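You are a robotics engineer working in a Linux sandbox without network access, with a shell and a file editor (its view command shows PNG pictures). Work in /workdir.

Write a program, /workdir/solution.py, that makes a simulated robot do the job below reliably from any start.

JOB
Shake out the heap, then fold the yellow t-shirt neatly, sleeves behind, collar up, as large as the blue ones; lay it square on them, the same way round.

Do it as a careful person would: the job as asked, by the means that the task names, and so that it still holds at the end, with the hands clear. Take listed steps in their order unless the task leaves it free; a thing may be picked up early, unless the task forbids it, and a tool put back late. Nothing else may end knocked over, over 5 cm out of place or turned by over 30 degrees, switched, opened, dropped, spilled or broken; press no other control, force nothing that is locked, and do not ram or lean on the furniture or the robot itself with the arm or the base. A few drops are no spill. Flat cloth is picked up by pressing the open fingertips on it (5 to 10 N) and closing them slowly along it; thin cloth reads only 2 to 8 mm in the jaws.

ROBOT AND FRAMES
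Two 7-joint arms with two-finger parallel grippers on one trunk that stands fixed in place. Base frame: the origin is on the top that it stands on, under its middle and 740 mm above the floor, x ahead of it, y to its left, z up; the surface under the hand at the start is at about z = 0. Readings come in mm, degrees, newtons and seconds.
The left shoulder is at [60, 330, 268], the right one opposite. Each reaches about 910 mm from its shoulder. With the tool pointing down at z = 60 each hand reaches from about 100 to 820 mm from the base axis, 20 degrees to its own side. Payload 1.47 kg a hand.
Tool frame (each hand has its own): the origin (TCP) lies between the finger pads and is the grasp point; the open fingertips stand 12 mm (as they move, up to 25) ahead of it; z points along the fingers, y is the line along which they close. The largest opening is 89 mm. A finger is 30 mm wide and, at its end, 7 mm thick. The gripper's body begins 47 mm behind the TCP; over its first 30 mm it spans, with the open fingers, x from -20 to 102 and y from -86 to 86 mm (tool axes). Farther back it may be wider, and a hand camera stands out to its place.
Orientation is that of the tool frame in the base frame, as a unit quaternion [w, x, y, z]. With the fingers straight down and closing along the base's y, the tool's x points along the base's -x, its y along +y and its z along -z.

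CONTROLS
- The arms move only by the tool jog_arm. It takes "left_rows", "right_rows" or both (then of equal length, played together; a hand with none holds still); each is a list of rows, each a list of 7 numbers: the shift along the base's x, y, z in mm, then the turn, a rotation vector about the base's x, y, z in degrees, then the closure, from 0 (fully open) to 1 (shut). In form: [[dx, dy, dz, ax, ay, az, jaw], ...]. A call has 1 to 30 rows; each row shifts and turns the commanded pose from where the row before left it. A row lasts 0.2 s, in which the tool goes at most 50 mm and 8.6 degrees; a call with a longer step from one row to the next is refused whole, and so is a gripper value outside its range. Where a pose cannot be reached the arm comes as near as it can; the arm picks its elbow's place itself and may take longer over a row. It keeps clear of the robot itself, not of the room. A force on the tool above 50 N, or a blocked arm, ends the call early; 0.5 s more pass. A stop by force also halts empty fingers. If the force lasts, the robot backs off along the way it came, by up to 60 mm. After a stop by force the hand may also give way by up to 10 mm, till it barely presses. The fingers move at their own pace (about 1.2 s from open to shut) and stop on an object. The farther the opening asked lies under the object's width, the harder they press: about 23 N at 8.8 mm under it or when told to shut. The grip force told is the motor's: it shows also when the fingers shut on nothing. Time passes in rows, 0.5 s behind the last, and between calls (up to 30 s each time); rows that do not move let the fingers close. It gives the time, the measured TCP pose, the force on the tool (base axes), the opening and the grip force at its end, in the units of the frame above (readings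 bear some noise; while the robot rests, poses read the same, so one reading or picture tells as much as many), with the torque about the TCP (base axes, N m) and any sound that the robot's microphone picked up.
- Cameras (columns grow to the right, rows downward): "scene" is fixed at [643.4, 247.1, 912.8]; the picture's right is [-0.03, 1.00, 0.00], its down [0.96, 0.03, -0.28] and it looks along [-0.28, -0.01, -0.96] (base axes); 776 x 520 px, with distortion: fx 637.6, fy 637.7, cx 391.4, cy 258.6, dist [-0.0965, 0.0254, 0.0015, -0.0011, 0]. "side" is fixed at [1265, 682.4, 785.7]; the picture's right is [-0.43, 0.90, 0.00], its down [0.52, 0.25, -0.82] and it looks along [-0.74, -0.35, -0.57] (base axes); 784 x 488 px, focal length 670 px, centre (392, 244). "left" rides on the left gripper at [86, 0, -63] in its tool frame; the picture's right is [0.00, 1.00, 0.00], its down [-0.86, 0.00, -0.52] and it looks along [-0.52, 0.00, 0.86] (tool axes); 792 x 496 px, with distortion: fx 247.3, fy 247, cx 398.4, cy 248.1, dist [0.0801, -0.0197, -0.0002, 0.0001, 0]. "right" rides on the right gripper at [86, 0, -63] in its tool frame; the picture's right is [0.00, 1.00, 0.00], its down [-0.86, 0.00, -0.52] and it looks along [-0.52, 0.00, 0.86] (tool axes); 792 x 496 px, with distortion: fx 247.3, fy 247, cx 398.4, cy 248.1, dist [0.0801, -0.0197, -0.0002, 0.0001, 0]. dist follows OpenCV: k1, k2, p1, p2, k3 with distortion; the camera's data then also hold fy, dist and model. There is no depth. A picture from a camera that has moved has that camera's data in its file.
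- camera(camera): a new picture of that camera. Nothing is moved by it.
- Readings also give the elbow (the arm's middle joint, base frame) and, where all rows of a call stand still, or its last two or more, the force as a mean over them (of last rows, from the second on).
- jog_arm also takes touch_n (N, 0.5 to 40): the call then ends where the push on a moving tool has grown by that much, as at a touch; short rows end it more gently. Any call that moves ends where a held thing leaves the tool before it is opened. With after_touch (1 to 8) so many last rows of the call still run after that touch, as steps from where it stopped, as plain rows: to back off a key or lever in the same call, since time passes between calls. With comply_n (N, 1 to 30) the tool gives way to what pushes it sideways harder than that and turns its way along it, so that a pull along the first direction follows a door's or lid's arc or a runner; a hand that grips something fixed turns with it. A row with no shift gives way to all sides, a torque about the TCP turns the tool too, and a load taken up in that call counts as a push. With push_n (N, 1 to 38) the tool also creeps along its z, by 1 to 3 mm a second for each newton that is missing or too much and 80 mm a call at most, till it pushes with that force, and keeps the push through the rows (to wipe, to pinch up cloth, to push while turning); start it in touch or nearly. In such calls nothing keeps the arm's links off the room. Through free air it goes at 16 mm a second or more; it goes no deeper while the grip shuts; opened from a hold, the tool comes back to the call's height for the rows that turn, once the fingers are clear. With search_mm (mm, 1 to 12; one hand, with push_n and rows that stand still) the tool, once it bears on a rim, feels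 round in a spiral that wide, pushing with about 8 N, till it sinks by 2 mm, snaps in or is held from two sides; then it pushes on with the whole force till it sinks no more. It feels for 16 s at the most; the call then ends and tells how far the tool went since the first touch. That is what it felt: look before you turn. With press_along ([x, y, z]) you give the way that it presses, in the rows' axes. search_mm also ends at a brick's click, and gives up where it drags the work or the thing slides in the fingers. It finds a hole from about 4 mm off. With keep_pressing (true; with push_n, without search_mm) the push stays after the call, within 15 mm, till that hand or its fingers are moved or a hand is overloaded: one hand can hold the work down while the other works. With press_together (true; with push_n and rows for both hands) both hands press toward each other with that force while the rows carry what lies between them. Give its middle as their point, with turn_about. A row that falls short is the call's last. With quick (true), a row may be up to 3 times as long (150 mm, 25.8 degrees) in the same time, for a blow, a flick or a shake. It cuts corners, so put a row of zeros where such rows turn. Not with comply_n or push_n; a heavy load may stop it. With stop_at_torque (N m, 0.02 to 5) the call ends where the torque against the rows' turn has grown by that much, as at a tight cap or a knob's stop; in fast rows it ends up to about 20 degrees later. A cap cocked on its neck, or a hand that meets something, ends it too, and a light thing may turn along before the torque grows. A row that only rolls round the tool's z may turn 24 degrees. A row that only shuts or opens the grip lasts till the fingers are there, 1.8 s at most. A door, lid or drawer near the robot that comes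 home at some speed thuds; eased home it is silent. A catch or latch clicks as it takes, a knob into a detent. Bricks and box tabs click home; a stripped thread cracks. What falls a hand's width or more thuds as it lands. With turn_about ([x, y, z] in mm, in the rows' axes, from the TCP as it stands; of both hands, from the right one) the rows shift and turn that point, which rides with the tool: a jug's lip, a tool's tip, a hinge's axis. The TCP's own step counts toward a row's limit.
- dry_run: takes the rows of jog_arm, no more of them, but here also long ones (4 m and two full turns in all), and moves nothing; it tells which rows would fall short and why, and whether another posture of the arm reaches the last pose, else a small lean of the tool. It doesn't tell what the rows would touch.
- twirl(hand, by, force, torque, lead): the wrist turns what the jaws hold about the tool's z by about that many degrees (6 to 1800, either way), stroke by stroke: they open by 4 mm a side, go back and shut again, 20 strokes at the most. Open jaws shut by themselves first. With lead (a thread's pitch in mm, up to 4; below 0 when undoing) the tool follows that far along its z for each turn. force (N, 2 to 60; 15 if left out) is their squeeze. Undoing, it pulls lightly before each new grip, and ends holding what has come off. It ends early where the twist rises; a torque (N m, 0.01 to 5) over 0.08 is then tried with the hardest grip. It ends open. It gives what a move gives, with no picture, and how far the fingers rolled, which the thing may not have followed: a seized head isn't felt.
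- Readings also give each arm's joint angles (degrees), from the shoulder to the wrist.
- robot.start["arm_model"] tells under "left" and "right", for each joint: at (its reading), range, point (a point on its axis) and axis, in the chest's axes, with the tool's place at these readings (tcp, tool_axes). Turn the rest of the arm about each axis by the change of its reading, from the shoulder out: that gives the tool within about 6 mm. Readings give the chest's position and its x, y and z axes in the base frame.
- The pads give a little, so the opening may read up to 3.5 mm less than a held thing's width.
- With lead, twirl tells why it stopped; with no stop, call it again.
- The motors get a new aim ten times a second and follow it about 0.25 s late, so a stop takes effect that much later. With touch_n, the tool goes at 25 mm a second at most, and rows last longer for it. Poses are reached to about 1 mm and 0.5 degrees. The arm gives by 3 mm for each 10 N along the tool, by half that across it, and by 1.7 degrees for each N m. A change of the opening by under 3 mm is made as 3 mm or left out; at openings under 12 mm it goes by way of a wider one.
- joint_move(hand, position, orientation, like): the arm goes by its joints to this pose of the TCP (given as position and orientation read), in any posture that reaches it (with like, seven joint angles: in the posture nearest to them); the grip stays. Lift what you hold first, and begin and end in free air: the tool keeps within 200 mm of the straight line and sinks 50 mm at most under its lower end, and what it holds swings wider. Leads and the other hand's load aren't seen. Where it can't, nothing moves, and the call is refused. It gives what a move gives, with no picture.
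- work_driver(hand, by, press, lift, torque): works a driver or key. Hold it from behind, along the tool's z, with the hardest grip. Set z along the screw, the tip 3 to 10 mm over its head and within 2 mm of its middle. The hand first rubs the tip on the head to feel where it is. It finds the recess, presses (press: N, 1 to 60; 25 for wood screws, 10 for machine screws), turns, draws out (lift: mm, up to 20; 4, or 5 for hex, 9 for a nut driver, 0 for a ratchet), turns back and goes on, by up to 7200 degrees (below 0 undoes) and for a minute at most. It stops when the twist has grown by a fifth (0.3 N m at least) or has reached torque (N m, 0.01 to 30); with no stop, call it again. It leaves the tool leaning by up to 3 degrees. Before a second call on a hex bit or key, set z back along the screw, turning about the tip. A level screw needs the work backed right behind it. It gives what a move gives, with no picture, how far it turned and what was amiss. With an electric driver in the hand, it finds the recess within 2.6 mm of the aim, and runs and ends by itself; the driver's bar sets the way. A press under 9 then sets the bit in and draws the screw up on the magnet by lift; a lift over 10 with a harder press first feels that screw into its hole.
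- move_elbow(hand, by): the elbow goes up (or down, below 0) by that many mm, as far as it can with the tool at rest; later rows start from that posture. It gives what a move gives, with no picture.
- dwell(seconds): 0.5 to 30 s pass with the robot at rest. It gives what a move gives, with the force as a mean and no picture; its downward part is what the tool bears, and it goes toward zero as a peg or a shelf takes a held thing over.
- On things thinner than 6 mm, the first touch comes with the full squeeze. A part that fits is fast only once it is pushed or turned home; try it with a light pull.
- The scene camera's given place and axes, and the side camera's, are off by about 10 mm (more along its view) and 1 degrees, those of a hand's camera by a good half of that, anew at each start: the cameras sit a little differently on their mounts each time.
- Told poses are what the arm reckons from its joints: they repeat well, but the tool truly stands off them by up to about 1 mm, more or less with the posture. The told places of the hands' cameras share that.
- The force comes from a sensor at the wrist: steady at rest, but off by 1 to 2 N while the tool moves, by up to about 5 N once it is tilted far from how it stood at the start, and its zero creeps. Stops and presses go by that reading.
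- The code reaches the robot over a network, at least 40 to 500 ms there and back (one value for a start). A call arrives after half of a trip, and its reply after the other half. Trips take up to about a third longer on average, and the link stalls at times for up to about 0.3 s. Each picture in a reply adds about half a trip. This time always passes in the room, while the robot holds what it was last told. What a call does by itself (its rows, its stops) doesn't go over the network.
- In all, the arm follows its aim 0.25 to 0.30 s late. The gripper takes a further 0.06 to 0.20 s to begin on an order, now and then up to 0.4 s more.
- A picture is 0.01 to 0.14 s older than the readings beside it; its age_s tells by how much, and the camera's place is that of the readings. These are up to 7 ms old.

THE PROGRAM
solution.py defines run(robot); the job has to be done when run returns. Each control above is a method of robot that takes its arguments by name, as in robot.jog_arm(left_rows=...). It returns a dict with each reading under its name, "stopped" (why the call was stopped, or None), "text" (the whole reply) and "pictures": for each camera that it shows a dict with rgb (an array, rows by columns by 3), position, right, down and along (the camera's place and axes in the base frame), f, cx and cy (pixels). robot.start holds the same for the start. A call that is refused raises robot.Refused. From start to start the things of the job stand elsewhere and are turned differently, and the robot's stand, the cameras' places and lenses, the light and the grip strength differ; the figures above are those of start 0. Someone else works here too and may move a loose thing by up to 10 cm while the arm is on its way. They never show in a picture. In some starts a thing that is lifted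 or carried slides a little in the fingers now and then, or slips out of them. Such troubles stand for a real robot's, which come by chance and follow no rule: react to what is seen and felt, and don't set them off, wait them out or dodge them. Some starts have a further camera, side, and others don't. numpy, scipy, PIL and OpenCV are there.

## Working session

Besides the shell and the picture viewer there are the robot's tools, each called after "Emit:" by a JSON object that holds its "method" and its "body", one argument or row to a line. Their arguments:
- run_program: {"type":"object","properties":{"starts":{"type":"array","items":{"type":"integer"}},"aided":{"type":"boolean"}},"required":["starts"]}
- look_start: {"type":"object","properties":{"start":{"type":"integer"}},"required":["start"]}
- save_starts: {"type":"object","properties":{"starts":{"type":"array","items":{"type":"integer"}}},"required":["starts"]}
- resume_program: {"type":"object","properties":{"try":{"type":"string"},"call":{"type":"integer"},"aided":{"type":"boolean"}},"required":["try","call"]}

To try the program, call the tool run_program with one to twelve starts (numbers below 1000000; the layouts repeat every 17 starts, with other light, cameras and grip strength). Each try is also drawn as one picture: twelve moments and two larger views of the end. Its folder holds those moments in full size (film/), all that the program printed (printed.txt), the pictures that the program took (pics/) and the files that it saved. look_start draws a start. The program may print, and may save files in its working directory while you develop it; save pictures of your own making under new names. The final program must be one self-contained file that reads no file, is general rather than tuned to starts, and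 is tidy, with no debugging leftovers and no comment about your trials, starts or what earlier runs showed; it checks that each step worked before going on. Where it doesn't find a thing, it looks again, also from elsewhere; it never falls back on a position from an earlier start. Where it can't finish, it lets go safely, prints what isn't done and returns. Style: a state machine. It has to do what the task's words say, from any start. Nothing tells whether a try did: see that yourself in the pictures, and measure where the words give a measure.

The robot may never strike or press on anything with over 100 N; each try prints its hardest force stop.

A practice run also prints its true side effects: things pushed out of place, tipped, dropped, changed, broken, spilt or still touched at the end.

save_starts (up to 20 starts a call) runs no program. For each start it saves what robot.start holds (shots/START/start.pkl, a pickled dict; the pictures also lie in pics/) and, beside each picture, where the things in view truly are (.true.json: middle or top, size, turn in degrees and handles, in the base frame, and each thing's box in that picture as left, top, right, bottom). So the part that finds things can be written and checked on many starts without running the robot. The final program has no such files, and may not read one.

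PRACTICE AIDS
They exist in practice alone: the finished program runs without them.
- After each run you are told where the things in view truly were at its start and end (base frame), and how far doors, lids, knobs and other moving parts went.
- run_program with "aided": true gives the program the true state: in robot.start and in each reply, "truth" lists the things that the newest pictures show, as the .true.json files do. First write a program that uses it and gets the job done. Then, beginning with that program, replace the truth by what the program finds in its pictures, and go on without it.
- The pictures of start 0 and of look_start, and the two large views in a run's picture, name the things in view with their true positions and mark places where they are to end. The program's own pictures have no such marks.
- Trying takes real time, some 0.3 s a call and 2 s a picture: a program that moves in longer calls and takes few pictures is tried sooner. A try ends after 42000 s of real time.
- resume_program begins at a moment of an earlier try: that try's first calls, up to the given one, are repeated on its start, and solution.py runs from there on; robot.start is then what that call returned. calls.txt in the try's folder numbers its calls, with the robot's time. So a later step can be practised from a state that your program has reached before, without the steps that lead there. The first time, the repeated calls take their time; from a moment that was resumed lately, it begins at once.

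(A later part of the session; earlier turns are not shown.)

```bash
cd /workdir; sed -n 250,500p src/f_plans.py
```

```text
                rated.append((cost + (self.misfit(end) / 8) ** 2, grips, start, goal, end))
        for _, grips, start, goal, end in sorted(rated, key=by_cost)[:6]:
            for _, taken in self.handler.hands_for(grips):
                course = self.handler.plan(taken, functools.partial(self.draw_keys, taken, start, goal))
                if course and course.strain < 6:
                    return Move(course, end, False)
        return None

    def draws(self, outline, packet):
        """Ways to draw the shirt by two points of an edge or, a short way, by one:
        their cost, the grips, and the shirt with that edge up before and after."""
        pile = self.room.pile
        for quarter in (0, 90, 180, 270):
            start, goal = (box.facing(box.angle + quarter) for box in (packet, Box(pile.origin, pile.angle, self.size)))
            grips = self.edge_grips(outline, start)
            goal = Box(goal.at((0, np.clip((goal.size - start.size)[1] / 2, 0, 10))), goal.angle, start.size)
            if len(grips) > 1 and self.can_steer(start, goal, grips[0], grips[-1]):
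                yield 0, [grips[0], grips[-1]], start, goal
            for grip in grips:
                target = goal.at(start.local(grip.held))
                for _ in range(3):
                    target = target + 0.8 * (goal.origin - trailed(start, grip.held, target).origin)
                way = at_height(target - grip.held, 0)
                if norm(way) < 280 and min(unit(way) @ start.up, unit(way) @ unit(grip.held - start.origin)) > 0.6:
                    cost = 3 + norm(way) / 20 + (start.local(grip.held)[0] / 40) ** 2 + 3 * (quarter == 0)
                    yield cost, [grip], start, trailed(start, grip.held, target)

    @staticmethod
    def can_steer(start, goal, *grips):
        """Whether both grips pull, and neither would have to push, on the arc from start to goal."""
        stage = start.toward(goal, np.float64(0.01))
        (aside, ahead), ends = start.local(stage.origin), start.local(np.array([grip.held for grip in grips]))
        moment = GYRATION ** 2 * np.radians(stage.angle - start.angle) + ends[0, 1] * aside
        return np.ptp(ends[:, 0]) > 105 and ends[0, 0] * ahead < moment < ends[1, 0] * ahead and abs(aside) < 0.7 * ahead

    def draw_keys(self, grips, start, goal, hand, yaw):
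        """Raise the edge to just over the pile and draw it along: by two hands on an arc, by one straight."""
        grip, base = grips[hand], self.handler.bases[hand]
        local, shares = start.local(grip.held), np.linspace(0, 1, 3 + int(norm(goal.origin - start.origin) / 80))
        stages = start.toward(goal, shares)
        places = (stages.at([local + [SPREAD * np.sign(local[0]), 0]])[:, 0] if len(grips) == 2
                  else start.at(local) + np.outer(shares, goal.at(local) - start.at(local))) + (self.room.pile.height + 18) * UP
        keys = [leaning_key(place, yaw + angle - start.angle, -20 * heading(angle), base, (25, 28, 25))
                for place, angle in zip(places[:-1], stages.angle)]
        return keys + closing_keys(places[-1], yaw + stages.angle[-1] - start.angle, goal.up, base, 25)


# ---------------------------------------------------------------- planning where and how the shirt is laid out

SLACK, DIAGONAL = 20.0, 40.0    # the hands are so much wider apart than the cloth lies; they hold its corners at this slant


class Hold:
    """A way to hold the shirt up: how near it brings it to lying flat, how far apart the hands are at most,
    how far and how wide the cloth hangs, where on the laid cloth it is likely to be taken next,
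    and how far it is drawn along in laying it down."""

    def __init__(self, worth, span, hang, width, next_grips, trail=None):
        self.worth, self.span, self.hang, self.width, self.next_grips = worth, span, hang, width, next_grips
        self.trail = trail or hang + 70


# By the parts in the hands: hem corners (H), sleeve tips (S), shoulders (A).
HOLDS = {"HH": Hold(1.0, 315, 450, 340, [(150, 15), (-150, 15)]),
         "AA": Hold(0.62, 300, 410, 400, [(150, 400), (-150, 400)]),
         "SS": Hold(0.55, 460, 380, 400, [(120, 370), (-120, 370)]),
         "AS": Hold(0.55, 380, 400, 400, [(140, 390), (-140, 390)]),
         "HS": Hold(0.5, 460, 380, 440, [(170, 60), (100, 340)]),
         "AH": Hold(0.42, 450, 380, 440, [(170, 60), (100, 340)])}
ONE_HAND = Hold(0.25, 0, 520, 220, [(0, 40), (0, 480)])
# Only the hem is laid out, wherever there is room, for the hands to swap its corners.
SWAP = Hold(0.93, 315, 450, 340, HOLDS["HH"].next_grips, trail=210)


class Laying:
    """A way to lay out the hanging cloth by drawing it along: the spot, the side of it (1, -1) at which
    the left hand ends, and the share of the cloth's length that it is lifted by. May stand for many spots."""
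    SHARES = np.array([1, 0.7, 0.35, 0.08, 0])

    def __init__(self, room, hold, spot, side, lift):
        self.room, self.hold, self.spot, self.side, self.lift = room, hold, spot, side, lift

    def end(self, hand):
        return self.side if hand == "left" else -self.side

    def footprint(self):
        """Points on which the cloth should come to lie."""
        hold = self.hold
        return self.spot.at(ring(0 * UP, 0.6)[:, :2] * (hold.width + 100 * (hold.span > 0), hold.trail) + (0, hold.trail / 2 - 30))

    def path(self, hand, span):
        """A hand's places from the top down."""
        outs = self.end(hand) * (span + SLACK * (self.SHARES > 0)) / 2 * (span > 0)
        places = self.spot.at(np.c_[outs, 15 + np.minimum(self.SHARES * (self.hold.hang + 70), self.hold.trail)])
        heights = np.maximum(self.SHARES * self.lift * self.hold.hang, self.room.ground(places)) + 8 + 4 * (self.SHARES > 0)
        return places + heights[..., None] * UP

    def keys(self, bases, grips, span, hand, yaw):
        """Rise in three keys, move apart, come down the path, stroke on and leave.
        The jaws turn square to the hanging cloth, and then to the slant at which a corner is laid down."""
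        grip, base, path = grips[hand], bases[hand], self.path(hand, span)
        middle, top = np.mean([grip.held for grip in grips.values()], 0), self.path(hand, 0)[0]
        if len(grips) == 2:
            line = line_angle(grips["left"].held, grips["right"].held)
            turn, slant = line_angle(self.side * self.spot.side, 0 * UP) - line, DIAGONAL * self.end(hand)
            square = turn + wrap(2 * (line - yaw - 90)) / 2
        else:
            turn, slant = wrap(bearing(path[-1] - base) - bearing(grip.held - base)), 0
            square = turn + wrap(2 * (self.spot.angle - yaw - 90 - turn)) / 2
        out = unit(grip.held - middle) * np.clip(norm(grip.held - middle) - 4, 0, span / 2)
        gate, swing = gateway(bases, middle, top), 0 if self.hold in (HOLDS["HH"], SWAP) else 35
        centres = middle + np.outer([0.1, 0.55, 1], top - middle)
        if gate:
            centres[:2] = middle, gate.middle
        keys = [Key(at_height(centre + spin(np.radians(share * turn) * UP) @ out, height * top[2]), yaw + share * square,
                    (85 * height, 40 * height + 35, 45 + swing), roam=roam)
                for centre, share, height, roam in zip(centres, (0.1, 0.55, 1), (0.3, 0.8, 1),
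                                                       ((30, 30, 30, 10), (110, 110, 60, 35), (25, 25, 10, 15)))]
        keys.append(Key(path[0], yaw + square))
        keys += [Key(place, yaw + square + (1 - share) * slant, (roll, pitch + easy_lean(path[-1] - base) / 2, 20 + 35 * share + swing))
                 for place, share, roll, pitch in zip(path[1:], self.SHARES[1:], (75, 55, 35), (60, 55, 40))]
        return keys + closing_keys(path[-1], yaw + square + slant, heading(self.spot.angle + 180 + slant), base, 15 + swing)


TRUNK = pattern({1: 115, -1: 115})      # the part of the shirt that stays where it is when the sides are folded in


class Spots:
    """Places all over the table for laying the shirt out. The grips end near a spot's origin, the cloth trails up."""

    def __init__(self, handler, folder, carrier):
        self.handler, self.folder, self.carrier, room, size = handler, folder, carrier, handler.room, carrier.size
        u, v, angle = np.meshgrid(np.arange(room.end - TABLE_LENGTH, room.end, 30.0),
                                  np.arange(room.wall - TABLE_DEPTH, room.wall, 30.0), np.arange(0, 360, 12.0))
        frames = Frame(u.reshape(-1, 1) * room.axes[0] + v.reshape(-1, 1) * room.axes[1], angle.ravel())
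        usable = handler.free(frames.at([(0, 20), (0, 150), (0, 260)]), 0, 500).min(1) > 30
        self.frames = frames = frames[usable]
        outline = pattern()[::3]
        beyond = np.maximum(np.abs(outline[:, 0]) - 135, 0)
        gaps = handler.free(frames.at(outline), 0.7 * beyond, beyond)
        cramped = (np.maximum(25 - gaps, 0) / 14) ** 2 + (np.maximum(25 - handler.free(frames.at(outline)), 0) / 50) ** 2
        roomy = (cramped.max(1) < 40) & (handler.free(frames.at(TRUNK[::3])).min(1) > 0)
        frames = frames[roomy]
        folded = Box(frames.at((0, size[1] / 2 - 10)), frames.angle + 180, size)
        costs = np.full(u.size, 80.0)
        costs[np.flatnonzero(usable)[roomy]] = np.minimum(cramped.max(1)[roomy] + folder.cost(frames) + carrier.cost(folded), 80)
        nearby = ndi.uniform_filter(costs.reshape(u.shape), 3, mode=["nearest", "nearest", "wrap"])
        self.folding = (0.6 * costs + 0.4 * nearby.ravel())[usable]   # how hard the rest of the job is from each spot
        self.holding = {hold: self.holding_after(hold) for hold in (*HOLDS.values(), ONE_HAND)}
        self.home, self.again = self.frames[self.folding.argmin()], {}
        self.weigh(0)
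        proven = np.zeros(len(self.folding))
        for _ in range(12):
            spot = self.home
            if proven[self.nearness(spot).argmax()] > 0.5:
                break
            with contextlib.suppress(NoWay):
                self.rehearse(spot)
                proven += self.nearness(spot)

    def holding_after(self, hold):
        """How hard it is to take the cloth next, after this hold: with the left hand at the first grip, and at the second."""
        places = self.frames.at(hold.next_grips) + 8 * UP
        shaky = (np.maximum(45 - self.handler.footing(places), 0) ** 2).sum(1) / (40 if hold is HOLDS["HH"] else 200)
        return np.minimum([self.handler.pair_cost(places[:, [k]], places[:, [1 - k]]) + shaky for k in (0, 1)], 60)

    def nearness(self, frame, reach=60.0):
        apart = norm(self.frames.origin - frame.origin) ** 2 + (4 * wrap(self.frames.angle - frame.angle)) ** 2
        return np.exp(-apart / reach ** 2)

    def rehearse(self, frame):
        """Plan the folds and the way to the pile in full for a shirt that lies flat in this frame.
        The spots round it count as easier or harder from then on."""
        folds, courses, line = {}, [], self.carrier.size[0] / 2
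        try:
            if self.handler.free(frame.at(TRUNK)).min() < -12:
                raise NoWay("the shirt does not lie on the bare table")
            for side in (1, -1):
                courses += self.folder.side(drawn(frame.at(pattern(folds))), frame, side, line, bool(folds))
                folds[side] = line
            course, packet = self.folder.half(drawn(frame.at(pattern(folds))), frame)
            courses.append(course)
            while self.carrier.misfit(packet) > 10:
                if len(courses) > 8:
                    raise NoWay("the way to the pile is too long from there")
                move = self.carrier.plan(drawn(packet.corners()), packet)
                courses, packet = courses + [move.course], move.goal
        except NoWay:
            self.weigh(25 * self.nearness(frame, 80))
            raise
        self.weigh((sum(max(course.strain - 3, 0) + 4 for course in courses) - 26) * self.nearness(frame))

    def weigh(self, extra):
        """Add to the cost of folding at each spot. Then reckon the best spot anew, and the cost of going on from each
        by another laying. The side at which the left hand must end for the back to come up stays the same
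        from one laying to the next, unless the hem is laid so that the hands can swap corners."""
        hem, hands = HOLDS["HH"], dict.fromkeys(HANDS)
        self.folding = self.folding + extra
        last = {side: self.layings(hands, hem, {side: self.folding})[0] for side in (1, -1)}
        least, best = min(last.values(), key=by_cost)
        self.folding, self.home, left = self.folding - least, best.spot, {side: last[side][0] - least for side in last}

        def again():
            return {face: HANDLING + np.minimum(self.holding[hem][0] + left[face], self.holding[hem][1] + left[-face]) for face in (1, -1)}

        worse = -best.side
        swapping = {side: again()[side * worse] for side in (1, -1)}
        left[worse] = min(left[worse], *(self.layings(hands, hold, swapping)[0][0] for hold in (hem, SWAP)))
        self.again = again()

    def liking(self, hold, sureness, keeping_side):
        """How much is left to do after a laying from this hold, at each spot, by the side at which the left hand ends."""
        holding = self.holding[HOLDS["HH"] if hold is SWAP else hold]
        if hold not in (HOLDS["HH"], SWAP):
            astray = norm(self.frames.at((0, 240)) - self.home.at((0, 240)))
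            return dict.fromkeys((1, -1), 0.7 * holding.min(0) + 0.1 * holding.max(0) + astray / 50)
        flat = 0 if hold is SWAP else 0.7 if sureness == 1 else 0.25
        after = {1: flat * np.minimum(self.folding, self.again[1]) + (1 - flat) * self.again[1], -1: self.again[-1]}
        return {side: sureness * ((after[side * keeping_side] if keeping_side else (after[1] + after[-1]) / 2) - HANDLING)
                + (1 - sureness) * holding.min(0) for side in (1, -1)}

    def layings(self, grips, hold, liking):
        """A few different layings, the best first, with their costs.
        Liking gives more cost for each spot, by the side of it at which the left hand ends."""
        handler, frames, hands = self.handler, self.frames, list(grips)
        footprint = np.stack(np.meshgrid(np.linspace(-0.5, 0.5, 4) * hold.width, np.linspace(0, max(hold.trail - 50, 330), 5)), -1)
        gaps = handler.free(frames.at(footprint.reshape(-1, 2)), 18, 500 if hold is SWAP else 25)
        cramped = (np.maximum(30 - gaps, 0) ** 2).mean(1) / 60
        starts = frames.at([(-hold.span / 2, hold.trail + 15), (hold.span / 2, hold.trail + 15)])
        cramped += (np.maximum(60 - handler.room.from_walls(starts), 0) ** 2).sum(1) / 300
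        direct = all(grip and not gateway(handler.bases, grip.held, self.home.at((0, 240))) for grip in grips.values())
        options = []
        for side in list(liking)[:len(hands)]:
            base = cramped + liking[side]
            near = np.argsort(base)[:2500]
            for lift, low in ((1, 0), (0.87, 3.5), (0.74, 14)):
                paths = {hand: Laying(handler.room, hold, frames[near], side, lift).path(hand, hold.span)[:, [0, 1, 2, 4]] for hand in hands}
                for hand, path in paths.items() if direct else ():
                    rise = grips[hand].held + np.array([[0.1, 0.1, 0.3], [0.55, 0.55, 0.8]]) * (path[:, :1] - grips[hand].held)
                    paths[hand] = np.concatenate([rise, path], 1)
                hard = handler.pair_cost(paths["left"], paths["right"]) if len(hands) == 2 else handler.reach[hands[0]].path_cost(paths[hands[0]])
                cost = base[near] + low + hard + 60 * (hard > 36)
                options += [(cost[i], Laying(handler.room, hold, frames[near[i]], side, lift)) for i in np.argsort(cost)[:80]]
        chosen, tried = [], []
        for cost, laying in sorted(options, key=by_cost):
            path = laying.path(hands[0], hold.span)
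            if len(chosen) < 5 and all(norm(path - earlier).max() > 70 for earlier in tried):
                tried.append(path)
                chosen.append((cost, laying))
        return chosen
```

```bash
cd /workdir; cat src/h_holds.py src/i_job.py
```

```text
# ---------------------------------------------------------------- choosing how to take up the crumpled shirt

ANYWHERE = 0.1          # the worth of a hold at any part that is no corner
HEAP_DEPTH = 17.0       # how far inside the edge of crumpled cloth the middle of the jaws is set


def landmarks(outline):
    """For each point of the rim, how likely a hem corner, a sleeve tip and a shoulder lies just inside it.
    A small network that was taught on simulated crumpled shirts passes what each point sees along the rim."""
    weights = iter(np.sinh(np.frombuffer(base64.b85decode("".join(WEIGHTS.split())), np.int8) / 24) / 20)

    def take(rows, columns=40):
        return np.fromiter(weights, float, rows * columns).reshape(rows, columns)

    def layer(values, columns=40):
        return values @ take(values.shape[1], columns) + take(1, columns)

    state = np.maximum(layer(outline.features()), 0)
    for stride in (1, 3, 9, 20, 2, 6):
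        taps = [np.roll(state, -stride * step, 0) for step in range(-2, 3)] + [state.mean(0)]
        state = state + np.maximum(layer(sum(tap * gain for tap, gain in zip(taps, take(6)))), 0)
    return dict(zip("HSA", 1 / (1 + np.exp(-layer(state, 3).T))))


class Choice:
    """Grips to take the shirt up by, the hold that they are hoped to give, and how sure that is.
    The span between the hands is that of the hold, unless the cloth between the grips lies straight.
    With the face of the shirt known, the first grip is at its side 1."""

    def __init__(self, hold, grips, sureness, worth, straight=False, face=0):
        self.hold, self.grips, self.sureness, self.worth, self.straight, self.face = hold, grips, sureness, worth, straight, face
        self.span = norm(grips[0].held - grips[1].held) if straight else hold.span

    def keeping_side(self, grips):
        """At which side the left hand must end for the back to come up; 0 if that is not known."""
        return self.face if grips.get("left") is self.grips[0] else -self.face


class Shaker:
    """Plans the handlings that bring the shirt from a heap to lying flat with its back up."""

    def __init__(self, handler):
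        self.handler, self.room = handler, handler.room
        self.used = []          # the holds so far, and the area that the shirt covered before each
        self.missed = []        # where the jaws have found no cloth since then
        self.hem = None         # the frame and the face of the shirt, if it was last laid down by its hem for sure

    def freshness(self, hold, spread):
        """A hold counts for less each time that it has lately failed to spread the shirt."""
        areas = [area for _, area in self.used[1:]] + [spread.area]
        alike = (HOLDS["HH"], SWAP) if hold is SWAP else (hold,)
        vain = sum(last in alike and after < 1.1 * before for (last, before), after in list(zip(self.used, areas))[-4:])
        return 1 if spread.flat else (0.75 if spread.open or self.hem else 0.55) ** vain

    def usable(self, middles):
        usable = self.handler.footing(middles) > 22
        for place in self.missed:
            usable &= norm((middles - place)[..., :2]) > 20
        return usable & (np.minimum(*(reach.cost(middles) for reach in self.handler.reach.values())) < 25)

    def choices(self, outline, spread):
        hem = (spread.frame, spread.face) if spread.open else self.hem
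        found = self.hem_choices(outline, *hem) if hem else []
        hem_found, middles, peaks = bool(found), outline.rim + HEAP_DEPTH * outline.inward, []
        usable = self.usable(middles) & (outline.inside(middles + HEAP_DEPTH * outline.inward) > 3)
        for part, chances in landmarks(outline).items():
            chances = (chances + norm(outline.rim - outline.centre) / 1e4) * usable * self.handler.rng.uniform(0.9, 1, len(chances))
            for _ in range(3):
                best = chances.argmax()
                if chances[best]:
                    edge = outline.rim[best] + (self.room.ground(middles[best]) + 6) * UP
                    peaks.append((part, min(chances[best], 0.99), Grip(edge, -outline.inward[best], HEAP_DEPTH, 30)))
                chances = chances * (norm(middles - middles[best]) > 70)
        found += [Choice(ONE_HAND, [grip], chance, ANYWHERE + (ONE_HAND.worth - ANYWHERE) * chance) for _, chance, grip in peaks]
        for (part, a, first), (partner, b, second) in itertools.combinations(peaks, 2):
            hold = HOLDS["".join(sorted(part + partner))]
            if 170 < norm(first.middle - second.middle) < hold.span + 60 and not (hem_found and hold is HOLDS["HH"]):
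                found.append(Choice(hold, [first, second], a * b, hold.worth * a * b + 1.8 * ANYWHERE * (a + b - 2 * a * b)))
        return found

    def hem_choices(self, outline, frame, face):
        """The choices of the hem corners, if they show where the frame has them."""
        ways = {side: heading(frame.angle + 180 + DIAGONAL * side) for side in (1, -1)}
        tips = [outline.tip(frame.at((side * HEM[0], 0)), way) for side, way in ways.items()]
        grips = [Grip(tip + (self.room.ground(tip) + 3) * UP, way, 12) for tip, way in zip(tips, ways.values())]
        corners = frame.local(np.array(tips))
        if np.abs(np.abs(corners) - HEM).max() > 75 or not self.usable(np.array([grip.middle for grip in grips])).all():
            return []
        straight = norm(tips[0] - tips[1]) > 2 * HEM[0] - 18
        return [Choice(hold, grips, 1, 1.2 * hold.worth, straight, face) for hold in (HOLDS["HH"], SWAP)[:1 + abs(face)]]

    def note(self, choice, laying, grips, area):
        """Keep in mind how the shirt, which covered so much, has been taken up and is laid down."""
        self.used.append((choice.hold, area))
        self.hem = (laying.spot, choice.keeping_side(grips) * laying.side) if choice.sureness == 1 else None

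    def plan(self, outline, spread, spots):
        """The choice, laying and course that promise to get the shirt flat soonest."""
        handler, plans = self.handler, []
        ways = [(0.4 * cost - 3 * HANDLING * choice.worth * self.freshness(choice.hold, spread), choice, grips)
                for choice in self.choices(outline, spread) for cost, grips in handler.hands_for(choice.grips)]
        ways.sort(key=by_cost)
        for first in range(0, min(len(ways), 24), 6):
            for cost, choice, grips in ways[first:first + 6]:
                liking = spots.liking(choice.hold, choice.sureness, choice.keeping_side(grips))
                plans += [(cost + 0.4 * lay + rank, choice, grips, laying)
                          for rank, (lay, laying) in enumerate(spots.layings(grips, choice.hold, liking))]
            plans.sort(key=by_cost)
            best = None
            for cost, choice, grips, laying in plans[:12]:
                if best and cost > best[0]:
                    break
                course = handler.plan(grips, functools.partial(laying.keys, handler.bases, grips, choice.span))
                if course and (not best or cost + max(course.strain - 3, 0) < best[0]):
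                    best = cost + max(course.strain - 3, 0), choice, laying, course
            if best:
                return best[1:]
            del plans[:12]
        raise NoWay("the arms cannot take the shirt up")


# ---------------------------------------------------------------- the job

MOST_HANDLINGS, MOST_STEPS = 40, 150
ON_PILE = 16.5          # how far an edge of the folded shirt may end from the pile's
ALL_LAYERS = 2.2        # the least that the jaws read on both layers of an edge


class State(Enum):
    FIND_PILE = "finding the pile of blue shirts"
    INSPECT = "seeing how the yellow shirt lies"
    SHAKE_OUT = "shaking the shirt out"
    FOLD_SIDE = "folding a side in"
    CHECK_SIDES = "checking the folded sides"
    FOLD_HALF = "folding the shirt in half"
    CHECK_PACKET = "checking the folded shirt"
    CARRY = "bringing the folded shirt onto the pile"
    DONE = "done"


# Where the job goes on after a trouble; a state that is not named here is tried again.
AFTER_TROUBLE = {State.SHAKE_OUT: State.INSPECT, State.FOLD_SIDE: State.CHECK_SIDES,
                 State.FOLD_HALF: State.CHECK_SIDES, State.CARRY: State.CHECK_PACKET}


class Job:
    """The state machine. Each state's method gives the next state; each handling is followed by a look."""

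    def __init__(self, robot):
        self.body = Body(robot)
        views = [View(picture) for camera, picture in robot.start["pictures"].items() if camera != "side"]
        self.room = find_room(views, [arm.base for arm in self.body.arms.values()])
        self.handler = Handler(self.body, self.room)
        self.eyes, self.shaker = Eyes(self.handler), Shaker(self.handler)
        self.handlings, self.just_missed = 0, False
        self.size = self.planned_for = self.folder = self.carrier = self.spots = None
        self.expected = self.outline = self.views = self.spread = None      # where the shirt should be; what was seen
        self.frame = self.folds = self.side = self.tries = None             # folds and tries are kept for each side
        self.packet, self.moves = None, 0

    def run(self):
        state = State.FIND_PILE
        try:
            for _ in range(MOST_STEPS):
                print(state.value)
                if state is State.DONE:
                    return
                state = self.step(state)
            raise Unfinished("too many steps have failed")
        except Unfinished as reason:
            self.let_go_safely()
            print(f"Not done: the yellow shirt does not lie folded on the pile. Stopped while {state.value}: {reason}.")

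    def step(self, state):
        try:
            return getattr(self, state.name.lower())()
        except NoWay as trouble:
            return State.INSPECT if state is State.SHAKE_OUT else self.start_over(trouble)
        except (Trouble, self.body.robot.Refused, ValueError, IndexError) as trouble:
            self.report(trouble)
            self.let_go_safely()
            return AFTER_TROUBLE.get(state, state)

    # ---- what the states share

    def report(self, trouble):
        print(f"  {trouble}")

    def let_go_safely(self):
        for _ in range(3):
            with contextlib.suppress(Trouble, self.body.robot.Refused):
                return self.handler.let_go_anywhere()

    def start_over(self, reason):
        self.report(reason)
        if self.folds is not None:
            self.spread, self.folds, self.shaker.hem = Spread(self.outline, 0), None, None
        return State.SHAKE_OUT

    def plan_ahead(self):
        """Work out the spots for folding, anew if the pile has moved."""
        if self.planned_for is None or norm(self.planned_for.corners() - self.room.pile.corners()).max() > 25:
            self.planned_for = self.room.pile
            self.spots = Spots(self.handler, self.folder, self.carrier)

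    def see(self, height, views=None):
        self.outline, self.views = self.eyes.shirt(self.expected, height, views)
        self.expected = self.outline.points

    def take(self, course, height, keys, least=ALL_LAYERS):
        """Go to the course's grips, correct so many of its keys by a look from there, and pinch the cloth."""
        if self.handlings >= MOST_HANDLINGS:
            raise Unfinished(f"the shirt has been handled {MOST_HANDLINGS} times")
        self.handler.approach(course)
        shifts = {hand: self.eyes.aim(hand, grip, self.outline, height) for hand, grip in course.grips.items()}
        course.correct(shifts, keys)
        self.handlings += 1
        self.handler.pinch(course)
        held = self.handler.holding() if self.just_missed else self.handler.holding(least)
        empty = [grip.middle for hand, grip in course.grips.items() if hand not in held]
        self.just_missed, self.shaker.missed = bool(empty), self.shaker.missed + empty if empty else []
        if empty:
            raise Trouble("the jaws have not caught the cloth")

    def lay_down(self, course, speed, lifted=False):
        """What has been lifted stops swinging before it is set down."""
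        stages = np.arange(2, course.count - 2)
        for part in (stages[:-4], stages[-4:]) if lifted else (stages,):
            self.handler.carry(course, part, speed, homeward=lifted and part[0] == 2)
        self.handler.let_go(course)

    # ---- the states

    def find_pile(self):
        self.expected = self.eyes.search(yellowness, 5000, "the yellow shirt")
        self.eyes.find_pile()
        self.size = self.room.pile.size + ROUNDING
        self.folder, self.carrier = Folder(self.handler, self.size), Carrier(self.handler, self.size)
        return State.INSPECT

    def inspect(self):
        self.folds = None
        self.see(4)
        self.spread = spread = Spread(self.outline, 1 + 0.04 * len(self.shaker.used))
        if spread.open:
            spread.face = self.eyes.face(spread.frame)
        if self.shaker.used and self.room.pile.outside(self.outline.rim).min() < 110:
            self.eyes.follow_pile()
        self.plan_ahead()
        if not (self.shaker.used and spread.flat and spread.face > 0):
            return State.SHAKE_OUT
        self.spots.rehearse(spread.frame)
        self.frame, self.folds, self.tries, self.moves = spread.frame, {}, {1: 0, -1: 0}, 0
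        return self.next_fold()

    def shake_out(self):
        choice, laying, course = self.shaker.plan(self.outline, self.spread, self.spots)
        self.take(course, 4, 2 * self.spread.open, 1.0)
        self.shaker.note(choice, laying, course.grips, self.spread.area)
        self.expected = laying.footprint()
        self.handler.carry(course, [1.18, 2, 3, 4], [130, 300, 420, 420])
        self.handler.check_course(course, 4)
        stages = {6: 300, 7: 300, 8: 300, 9: 300}.items()
        if not choice.straight or not self.spread.open:
            if len(course.hands) == 2:
                self.handler.stretch(course, 5)
            stages = [(5, 240), *[(5.45, 600), (5, 600)] * 2, *stages]
        self.handler.carry(course, *zip(*stages))
        self.handler.let_go(course)
        return State.INSPECT

    def next_fold(self):
        """Choose the next fold from the outline: a side that sticks out, else the one in half."""
        for side in [*self.folds, *(side for side in (1, -1) if side not in self.folds)]:
            outs = side_profile(self.outline, self.frame, side)[1]
            line = self.folds.get(side, self.size[0] - self.folds.get(-side, self.size[0] / 2))
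            edge = min(np.percentile(outs, 45), line + 20)
            if side in self.folds and np.sort(outs[3:-3])[2] < line - 32:
                return self.start_over("a side is folded in too far")
            if (outs < edge + 16).all():
                self.folds[side] = edge
                continue
            if self.tries[side] >= 5:
                return self.start_over("a side does not stay folded")
            self.side, self.folds[side] = side, line
            return State.FOLD_SIDE
        right, left = self.folds[1], self.folds[-1]
        if abs(right + left - self.size[0]) > 20 or abs(right - left) > 46:
            return self.start_over("the sides are not folded evenly to the pile's width")
        return State.FOLD_HALF

    def fold_side(self):
        courses = self.folder.side(self.outline, self.frame, self.side, self.folds[self.side], len(self.folds) == 2)
        course = courses[self.tries[self.side] % len(courses)]
        self.take(course, 5, course.count)
        self.tries[self.side] += 1
        self.expected = self.frame.at(pattern(self.folds))
        self.lay_down(course, 200)
        return State.CHECK_SIDES

    def check_sides(self):
        self.see(6)
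        moved = Frame(self.outline.centre - 0.52 * LENGTH * self.frame.up, self.frame.angle)
        points = pattern(self.folds)
        points = points[(points[:, 0] * self.side < 70) & (np.abs(points[:, 0]) < HEM[0] + 5)]
        self.frame = frame = fit_pattern(self.outline, points, [self.frame, moved])
        ends = frame.at([(out, up) for out in (-54, 0, 54) for up in (0, NAPE[1] + abs(out) / 5)])
        if np.abs(self.outline.inside(ends)).max() > 30:
            return State.INSPECT
        return self.next_fold()

    def fold_half(self):
        course, self.packet = self.folder.half(self.outline, self.frame)
        self.take(course, 8, course.count)
        self.expected = ring(self.packet.origin, 190)
        self.lay_down(course, 240)
        return State.CHECK_PACKET

    def check_packet(self):
        views = self.eyes.follow_pile()
        if norm(self.packet.origin - self.room.pile.origin) > 130:
            views = self.eyes.overhead(self.packet.origin)[1]
        self.see(PACKET_HEIGHT, views)
        self.packet = self.outline.box().facing(self.packet.angle)
        misfit, height = self.carrier.misfit(self.packet), self.room.ground(self.packet.origin) + PACKET_HEIGHT
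        flaws = packet_flaws(self.outline, self.views, self.packet, self.size, height)
        draped = self.moves and misfit > 30
        if max(flaws.values()) > (2.5 if draped else 1 + 0.01 * self.handlings):
            self.plan_ahead()
            return self.start_over(f"the folded shirt is not neat: {max(flaws, key=flaws.get)}")
        if misfit < ON_PILE + min(self.moves, 5):
            return State.DONE
        return State.CARRY if self.moves < 8 else self.start_over("the folded shirt does not come to lie on the pile")

    def carry(self):
        move = self.carrier.plan(self.outline, self.packet)
        self.moves += 1
        self.take(move.course, PACKET_HEIGHT, 3)
        self.lay_down(move.course, 260 if move.lifted else 150, move.lifted)
        self.packet, self.expected = move.goal, ring(move.goal.origin, 190)
        return State.CHECK_PACKET


def run(robot):
    Job(robot).run()
```

```bash
cd /workdir; cat src/g_eyes.py; cat dev/hooks.py | head -150; cat dev/b1.py; cat dev/lab2.py; cat q/done/t04.py; cat /tmp/t1.py; cat dev/mk.sh
```

```text
# ---------------------------------------------------------------- finding the things

PILE_HEIGHT = 41.0
ROUNDING = np.array([10.0, 16.0])    # its rounded edges make the pile look so much smaller than it is
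SKEW = 2.0                          # a blue shirt's sides run this much askew of its middle line
COLLAR_CONTRAST = 0.06


def ring(centre, radius):
    """Points on a disc."""
    return at_height(centre, 0) + heading(137.5 * np.arange(60)) * radius * np.sqrt(np.linspace(0, 1, 60))[:, None]


class Eyes:
    """Finds the shirt and the pile, and looks again from elsewhere where they do not show in full."""

    def __init__(self, handler):
        self.handler, self.room = handler, handler.room
        self.first_sight = None     # the pile and its outline as they were found, and the vantage that they were seen from

    def search(self, colour, least, name):
        """Look over the table, part by part, till a patch of this colour shows. Gives points on it."""
        room = self.room
        views, looks = [self.handler.view(camera) for camera in ("scene", *HANDS)], 0
        for _ in range(10):
            chart = Chart(room.table.origin, 840, views, room, 20, step=4)
            outline = chart.outline(colour, least)
            if outline:
                return outline.points
            cells, unseen = chart.cells[::12, ::12], chart.source[::12, ::12] < 0
            on_table = room.on_table(cells) > 20
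            near = norm(cells[on_table][:, None] - cells[on_table]) < 280
            part = near[(near @ ((unseen[on_table] + 0.1) * 0.1 ** looks)).argmax()]
            looks = looks + part
            views = self.handler.survey(cells[on_table][part])[:2] + views[:7]
        raise Unfinished(f"{name} cannot be found")

    def hidden_rim(self, chart, outline):
        beyond = outline.rim - 12 * outline.inward
        return beyond[chart.hidden(beyond) & (self.handler.free(beyond, 500, 500) > 0)]

    def shirt(self, points, height, views=None):
        """The shirt's outline and the views that show it. It is looked for at the points first, or in these views."""
        earlier = []
        for attempt in range(5):
            views = views or self.handler.survey(points)
            chart = Chart(points.mean(0), 540, views[:2] + earlier + views[2:], self.room, height)
            outline = chart.outline(yellowness, 6000)
            if outline is None:
                points, views = self.search(yellowness, 5000, "the yellow shirt"), None
                continue
            hidden, astray = self.hidden_rim(chart, outline), norm(outline.centre - at_height(points.mean(0), 0)) > 140
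            if attempt >= 2 or not (astray or len(hidden) > 4):
                return outline, views[:2] + earlier
            points = np.r_[outline.points[::len(outline.points) // 60], hidden[::len(hidden) // 25 + 1]]
            earlier, views = views[:2] + earlier, None
        raise Trouble("the yellow shirt does not show from near")

    def overhead(self, centre, vantage=None):
        """A vantage as straight above a folded shirt as can be, unless one is given, and the views from there."""
        points = ring(centre, 175) + 30 * UP
        vantage = vantage or self.handler.vantage(points, plumb=True)
        return vantage, self.handler.survey(points, vantage)

    def pile_chart(self, views, centre):
        return Chart(centre, 330, views, self.room, PILE_HEIGHT - 4, draped=False)

    def find_pile(self):
        """Measure the pile. The dark band of its neckline tells which way round it lies."""
        centre, sights = self.search(blueness, 12000, "the pile of blue shirts").mean(0), []
        for _ in range(6):
            vantage, views = self.overhead(centre)
            chart = self.pile_chart(views, centre)
            outline = chart.outline(blueness, 12000)
            if outline is None:
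                centre = self.search(blueness, 12000, "the pile of blue shirts").mean(0)
                continue
            box = outline.box(views[0].position, PILE_HEIGHT)
            facings = [Box(box.origin, box.angle + SKEW, box.size, box.height).facing(box.angle + turn) for turn in (0, 90, 180, 270)]
            contrasts = np.array([find_collar(views, pile, (0, pile.size[1] / 2), PILE_HEIGHT)[0] for pile in facings])
            doubt = (max(0.04 - np.diff(np.sort(contrasts))[-1], 0) * 100
                     + (chart.at(chart.source, outline.rim - 12 * outline.inward) != 0).mean() * 10
                     + max(0.92 - outline.area / box.size.prod(), 0) * 20 + norm(outline.centre - centre) / 60)
            sights.append((doubt, facings[contrasts.argmax()], outline, vantage))
            centre = outline.centre
            if doubt < 0.2 + 0.3 * len(sights):
                break
        if not sights:
            raise Trouble("the pile does not show from near")
        self.first_sight = min(sights, key=by_cost)[1:]
        self.room.pile = self.first_sight[0]

    def follow_pile(self):
        """Look at the pile again from where it was first seen; it has moved as its bare edges have. Gives the views."""
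        (first, outline, vantage), pile = self.first_sight, self.room.pile
        views = self.overhead(pile.origin, vantage)[1]
        chart = self.pile_chart(views[:1], pile.origin)
        blue = ndi.binary_opening(chart.merged(blueness) > 0) & chart.near_table
        covered = (chart.merged(yellowness) > 0) | (chart.source < 0)
        both = ndi.binary_fill_holes(ndi.binary_closing(blue | covered, iterations=3))
        bare = chart.cells[blue & ~ndi.binary_erosion(both) & ~ndi.binary_dilation(covered, iterations=3)][::4]
        if len(bare) > 10:
            fit = fit_pattern(outline, pile.local(bare), [first])
            self.room.pile = Box(pile.at(fit.local(first.origin)), pile.angle + first.angle - fit.angle, pile.size, pile.height)
        return views

    def aim(self, hand, grip, outline, height):
        """How far the cloth lies off its outline round a grip, as the hand sees it from just above.
        Where the outline does not fit, as on a high heap, the cloth must at least end near the fingers."""
        chart = Chart(grip.middle, 85, [self.handler.view(hand)], self.room, height, step=1.5)
        yellow = np.sign(chart.merged(yellowness, 0))
        near = (chart.source >= 0) & (np.abs(outline.inside(chart.cells)) < 32)
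        cells, signs = chart.cells[near][::2], yellow[near][::2]
        weights = np.exp(-(norm((cells - grip.middle)[:, :2]) / 60) ** 2)
        line = np.arange(-18, 19, 1.5)
        shifts = np.stack(np.meshgrid(line, line, [0.0]), -1).reshape(-1, 3)
        wrong = np.clip(0.5 - signs * outline.inside(cells - shifts[:, None]) / 4, 0, 1) @ weights / (weights.sum() + 1)
        best = (wrong + norm(shifts) / 1500).argmin()
        if wrong[best] < 0.16:
            return shifts[best]
        across = chart.at(yellow, grip.held + np.outer(np.arange(0, 90, 6), grip.outward))
        if across[0] < 0 or across.min() > 0:
            raise Trouble("the shirt does not lie as it was seen")
        return 0 * UP

    def face(self, frame):
        """Look at the open shirt's neck: 1 where its back is up, -1 where the front neckline shows."""
        views = self.handler.survey(ring(frame.at((0, LENGTH - 40)), 90))
        return -1 if find_collar(views[:2], frame, (0, LENGTH), 5)[0] > COLLAR_CONTRAST else 1


# ---------------------------------------------------------------- judging how the shirt lies

class Spread:
    """How well the shirt is spread out, by its outline. Its face is 1 with the back up, -1 with the front up
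    and 0 where that cannot be told."""

    def __init__(self, outline, slack):
        self.area, self.frame, self.open, self.flat, self.face = outline.area, None, False, False, 0
        if outline.area < 120000:
            return
        points = pattern()
        guesses = [Frame(outline.centre - 0.52 * LENGTH * heading(angle), angle) for angle in range(0, 360, 30)]
        self.frame = frame = fit_pattern(outline, points, guesses)
        depths, (out, up) = outline.inside(frame.at(points)), np.abs(points).T
        trunk = (out < 120) | ((up > 55) & (up < 245))
        self.open = np.percentile(np.abs(depths[trunk]), 85) < 25
        seen = frame.local(outline.rim)
        self.flaws = [np.abs(depths[trunk]).max() / 20,
                      max(-seen[:, 1].min(), seen[:, 1].max() - LENGTH) / 18,
                      (SLEEVE_TIP[0] - min(seen[:, 0].max(), -seen[:, 0].min())) / 55,
                      -depths[up < 60].min() / 45,
                      (170000 - outline.area) / 18000]
        self.flat = max(self.flaws) < slack


def packet_flaws(outline, views, packet, size, height):
    """What keeps the folded shirt from being neat; each is over 1 where it will not do."""
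    contrast, shift = find_collar(views, packet, (0, packet.size[1] / 2), height, 30)
    return {"size": np.abs(packet.size - size).max() / 20,
            "sticking out": packet.outside(outline.rim).max() / 14,
            "corners": -outline.inside(packet.corners()).min() / 40,
            "collar": max(COLLAR_CONTRAST / 2 / max(contrast, 1e-3), abs(shift[0]) / 27)}
"""the program with logging and chart pictures"""
import sys; sys.path.insert(0,'/workdir/dev')
import lib,traceback
from lib import *
from aid import Logged,chart_picture
QUIET=False; import os; lib.MOST_HANDLINGS=int(os.environ.get("MOST",40))
R1=lambda v:np.round(np.asarray(v,float)).astype(int).tolist()
def timed(cls,name,show):
    f=getattr(cls,name)
    def g(s,*a,**k):
        t=time.process_time()
        try: r=f(s,*a,**k)
        except Trouble as e: print('  %s FAILED %s %.0fs'%(name.upper(),e,time.process_time()-t),flush=True); raise
        text=show(s,r,*a,**k)
        if text: print('  %s %s %.0fs'%(name.upper(),text,time.process_time()-t),flush=True)
        return r
    setattr(cls,name,g)
def brief(c): return 'strain %.1f cost %.0f '%(c.strain,c.cost)+' '.join('%s%s>%s lean %d'%(h[0],R1(c.poses(1)[h][0]),R1(c.poses(c.count-3)[h][0]),np.degrees(np.arccos(-c.poses(1)[h][1][2,2]))) for h in c.hands)
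timed(Spots,'rehearse',lambda s,r,f:'%s %d folding %.1f'%(R1(f.origin[:2]),f.angle%360,s.folding[s.nearness(f).argmax()]))
timed(Eyes,'aim',lambda s,r,h,*a:'%s %s'%(h,r[:2]))
timed(Handler,'pinch',lambda s,r,c:' '.join('%s w%.1f z%.0f'%(h[0],s.body.width(h),s.body.pose(h)[0][2]) for h in c.hands))
timed(Handler,'stretch',lambda s,r,c,k:'span %.0f'%norm(s.body.pose('left')[0]-s.body.pose('right')[0]))
go_on=Course.go_on
def spy_go_on(c,key,postures):
    at=int(np.argmin(np.abs(c.stages-key))); dq={h[0]:R1(np.degrees(postures[h]-c.postures[h][at])) for h in c.hands}; before=c.strain; r=go_on(c,key,postures)
    if c.strain>5 or max(np.abs(d).max() for d in dq.values())>14:
        print('  GO_ON key %d strain %.1f (planned %.1f) dq'%(key,c.strain,before),dq,{h[0]:R1(np.degrees(postures[h])) for h in c.hands},flush=True)
        if c.strain>10: pickle.dump(c,open('course%d.pkl'%(time.time()%1e5),'wb'))
    return r
Course.go_on=spy_go_on
class Watch(Job):
    def __init__(s,robot):
        super().__init__(robot); s.k=0; s.robot=robot; s.t0=time.time(); print('room',bearing(s.room.axes[0]).round(),round(s.room.end),round(s.room.wall))
    def report(s,trouble):
        print('  TROUBLE',repr(trouble),flush=True)
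        if isinstance(trouble,(ValueError,IndexError)): traceback.print_exc(file=sys.stdout)
    def save(s,tag,lines=(),marks=(),half=330,height=4,centre=None):
        c=Chart(s.outline.centre if centre is None else centre,half,s.views,s.room,height,step=half/220); im=chart_picture(c,s.outline,marks); n=len(im)-1
        px=lambda p:(n-c.index(p)[...,::-1]).round().astype('i4')
        for l in lines:
            if len(l)==4: cv2.polylines(im,[px(l)],True,(255,255,0),1)
            else:
                for p in px(l): cv2.circle(im,tuple(map(int,p)),1,(255,255,0),-1)
        s.k+=1; cv2.putText(im,f'{s.k} {tag}',(4,16),0,.55,(255,255,255),2); cv2.imwrite(f'c{s.k:02d}.jpg',im)
        pickle.dump((tag,s.outline.grid.origin,s.outline.grid.step,np.packbits(s.outline.mask),s.outline.mask.shape,getattr(s.robot,'yellow',None),getattr(s.robot,'n',0)),open('seen.pkl','ab'))
    def cross(s):
        t=getattr(s.robot,'yellow',None)
        if not t or 'own_corners' not in t: return 0
        H1,H2,S1,S2=np.array(t['own_corners']); return np.cross(H1-H2,np.array(t['neck'])-H2)[2]/1000
    def truth(s):
        t=getattr(s.robot,'yellow',None)
        return 'TRUE open %s top %s cross %.0f'%(t.get('lies_open'),t.get('top_z'),s.cross()) if t else ''
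    def find_pile(s):
        r=super().find_pile(); p=s.room.pile; print('  PILE',p.origin,round(p.angle,1),p.size,getattr(s.robot,'blue','')); return r
    def plan_ahead(s):
        p=s.spread
        if s.folds is None: print('  SEE %d area %.0f open %d flat %d face %d'%(s.k+1,s.outline.area,p.open,p.flat,p.face),np.array(getattr(p,'flaws',[])),p.frame and (R1(p.frame.origin[:2]),round(p.frame.angle%360)),s.truth(),'clock %.0f'%(time.time()-s.t0),flush=True)
        super().plan_ahead()
    def shake_out(s):
        plan=s.shaker.plan
        def spy(*a):
            t=time.process_time(); r=choice,laying,c=plan(*a); name=([k for k,v in HOLDS.items() if v is choice.hold]+['swap' if choice.hold is SWAP else 'one'])[0]
            print('  HOLD',name,'sure %.2f'%choice.sureness,'straight'*bool(choice.straight),'spot',R1(laying.spot.origin[:2]),round(laying.spot.angle),'side',laying.side,'keep',choice.keeping_side(c.grips),'lift',laying.lift,brief(c),'%.0fs'%(time.process_time()-t),flush=True)
            s.save(name+' face%d'%s.spread.face,[s.spread.frame.at(pattern())] if s.spread.frame else [],[(h[0],g.middle) for h,g in c.grips.items()]); return r
        s.shaker.plan=spy
        try: return super().shake_out()
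        finally: s.shaker.plan=plan
    def take(s,course,height,keys,*a):
        if height!=4: print('  TAKE',course.count,'keys',brief(course),flush=True)
        super().take(course,height,keys,*a)
    def next_fold(s):
        before=dict(s.folds); r=super().next_fold(); print('  FOLDS',{k:round(v) for k,v in (s.folds or before).items()},r.name,R1(s.frame.origin[:2]),'%.1f'%(s.frame.angle%360),s.truth())
        for side in before: print('    profile',side,*side_profile(s.outline,s.frame,side)[1][::3].astype(int))
        s.save(r.name,[s.frame.at(pattern(before))],height=6); return r
    def check_packet(s):
        r=super().check_packet(); p=s.room.pile; b=s.packet
        print('  PACKET at',p.local(b.origin),'turn %.1f'%wrap(b.angle-p.angle),'size',b.size,'want',s.size,'misfit %.0f'%s.carrier.misfit(b),{k:round(float(v),2) for k,v in packet_flaws(s.outline,s.views,b,s.size,s.room.ground(b.origin)+PACKET_HEIGHT).items()},'own',b.origin[:2],round(b.angle%360,1),'pile',p.origin[:2],round(p.angle,1),'clock %.0f'%(time.time()-s.t0),flush=True)
        t=getattr(s.robot,'yellow',None)
        if t: print('    TRUE',{k:t.get(k) for k in('centre','size','yaw','top_z','neck','corners')},getattr(s.robot,'blue',''))
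        s.save(r.name,[b.corners(),p.corners()],half=220,height=PACKET_HEIGHT); return r
def run(robot):
    try: Watch(robot if QUIET else Logged(robot)).run()
    except Exception: traceback.print_exc(file=sys.stdout)
"""real batch: true face, lenient, with extra pictures"""
import sys; sys.path.insert(0,'/workdir/dev')
import lib,hooks,traceback
from lib import *
from aid import Logged
CAP=7600
class B1(hooks.Watch):
    def __init__(s,robot):
        super().__init__(robot); s.cam='side' if 'side' in robot.start['pictures'] and not hooks.QUIET else 'scene'; s.lenient=0
        h=s.handler; let_go=h.let_go; stretch=h.stretch; face=s.eyes.face; carry=h.carry
        def lg(*a): s.body.look(s.cam); let_go(*a)
        def st(*a): stretch(*a); s.body.look(s.cam)
        def fc(frame):
            views=h.survey(ring(frame.at((0,LENGTH-40)),90)); c,shift=find_collar(views[:2],frame,(0,LENGTH),5); x=s.cross()
            print('  FACE contrast %.3f'%c,shift,'cross %.0f'%x,'call',getattr(s.robot,'n',0),'frame',frame.origin[:2],round(frame.angle,1))
            pickle.dump((getattr(s.robot,'n',0),frame.origin,frame.angle,x,[(v.position,v.axes,v.blinds) for v in views]),open('face.pkl','ab'))
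            return int(np.sign(x)) if abs(x)>40 else -1 if c>COLLAR_CONTRAST else 1
        h.let_go=lg; h.stretch=st; s.eyes.face=fc
    def take(s,course,height,*a):
        if time.time()-s.t0>CAP+(0 if height==4 else 2400): raise Unfinished('time cap')
        super().take(course,height,*a)
        if height!=4: s.body.look(course.hands[0])
    def start_over(s,reason):
        why=str(reason)
        if 'not neat' in why and s.moves<4:
            print('  LENIENT',why); return State.DONE if s.carrier.misfit(s.packet)<ON_PILE else State.CARRY
        if ('not folded evenly' in why or 'too far' in why or 'does not stay' in why) and len(s.folds)==2:
            print('  LENIENT',why); return State.FOLD_HALF
        if 'pile' in why and time.time()-s.t0>4000: raise Unfinished(why)
        return super().start_over(reason)
def run(robot):
    try: B1(robot if hooks.QUIET else Logged(robot)).run()
    except Exception: traceback.print_exc(file=sys.stdout)
"""resume experiments on the transfer: the next file in /workdir/q is run"""
import sys,os; sys.path.insert(0,'/workdir/dev')
import lib,traceback,hooks,b1
from lib import *
from aid import Logged
class Wrap:
    def __init__(s,robot,n):
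        s.r=robot; s.Refused=robot.Refused; s.start={**start(n),**{k:v for k,v in robot.start.items() if k!='pictures'}}
    def __getattr__(s,name): return getattr(s.r,name)
class Lab(b1.B1):
    def __init__(s,robot,n,x,y,a):
        r=Logged(Wrap(robot,n)); r.t=r.start.get('time',0); super().__init__(r); f=f'/workdir/data/pile_{n}.pkl'
        if os.path.exists(f): s.eyes.first_sight=pickle.load(open(f,'rb')); s.room.pile=s.eyes.first_sight[0]
        else: s.eyes.find_pile(); pickle.dump(s.eyes.first_sight,open(f,'wb'))
        p=s.room.pile; print('  PILE',p.origin,round(p.angle,1),p.size,r.blue)
        s.size=p.size+ROUNDING; s.folder,s.carrier=Folder(s.handler,s.size),Carrier(s.handler,s.size)
        s.packet=Box([x,y,0],a,s.size); s.expected=ring(s.packet.origin,190); s.handlings=12; s.planned_for=p; s.spread=None; s.folds={}
    def plan_ahead(s): pass
    def start_over(s,reason):
        if 'not neat' in str(reason): return super().start_over(reason)
        raise Unfinished(str(reason))
    def go(s,state=State.CHECK_PACKET,most=7):
        for _ in range(most):
            print(state.value,flush=True)
            if state is State.DONE: break
            state=s.step(state)
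        s.body.look(s.cam); return state
def run(robot):
    for f in sorted(glob.glob('/workdir/q/*.py')):
        g=f.replace('/q/','/q/done/')
        try: os.rename(f,g)
        except OSError: continue
        print('EXPERIMENT',os.path.basename(f),time.strftime('%H:%M:%S'))
        env=dict(globals()); env['robot']=robot
        try: exec(open(g).read(),env)
        except Exception: traceback.print_exc(file=sys.stdout)
        print('END',time.strftime('%H:%M:%S')); return
L=Lab(robot,3,485,-2,39); st=L.check_packet()
p=L.room.pile; L.room.pile=Box(p.at((32,-12)),p.angle+9,p.size,p.height)
st=L.step(State.CARRY); L.room.pile=p
L.go(st,most=5); L.body.look('scene')
import sys; sys.path.insert(0,'/workdir/dev')
from land import *
import hooks
for i in map(int,sys.argv[1:]):
    h=handler(i); c=Carrier(h,SIZE); pile=h.room.pile; x,y,a=PACK[i]; p=Box([x,y,0],a,(208,230)); t=time.time(); out=[]
    try:
        while c.misfit(p)>12 and len(out)<4:
            m=c.plan(drawn(p.corners()),p); g=list(m.course.grips.values())
            out.append('%s%d slant %d strain %.1f to %s turn %d'%('L' if m.lifted else 'D',len(g),wrap(bearing(g[0].outward)-p.angle),m.course.strain,pile.local(m.goal.origin).round(),wrap(m.goal.angle-pile.angle))); p=m.goal
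    except NoWay as e: out.append('NOWAY')
    print(i,' | '.join(out),'%.0fs'%(time.time()-t),flush=True)
#!/bin/bash
# quiet mock runs: logs in /tmp/mock_START.txt
export OPENBLAS_NUM_THREADS=1
for a in "$@"; do python /workdir/dev/mock.py $a > /tmp/mock_$a.txt 2>&1; done
```

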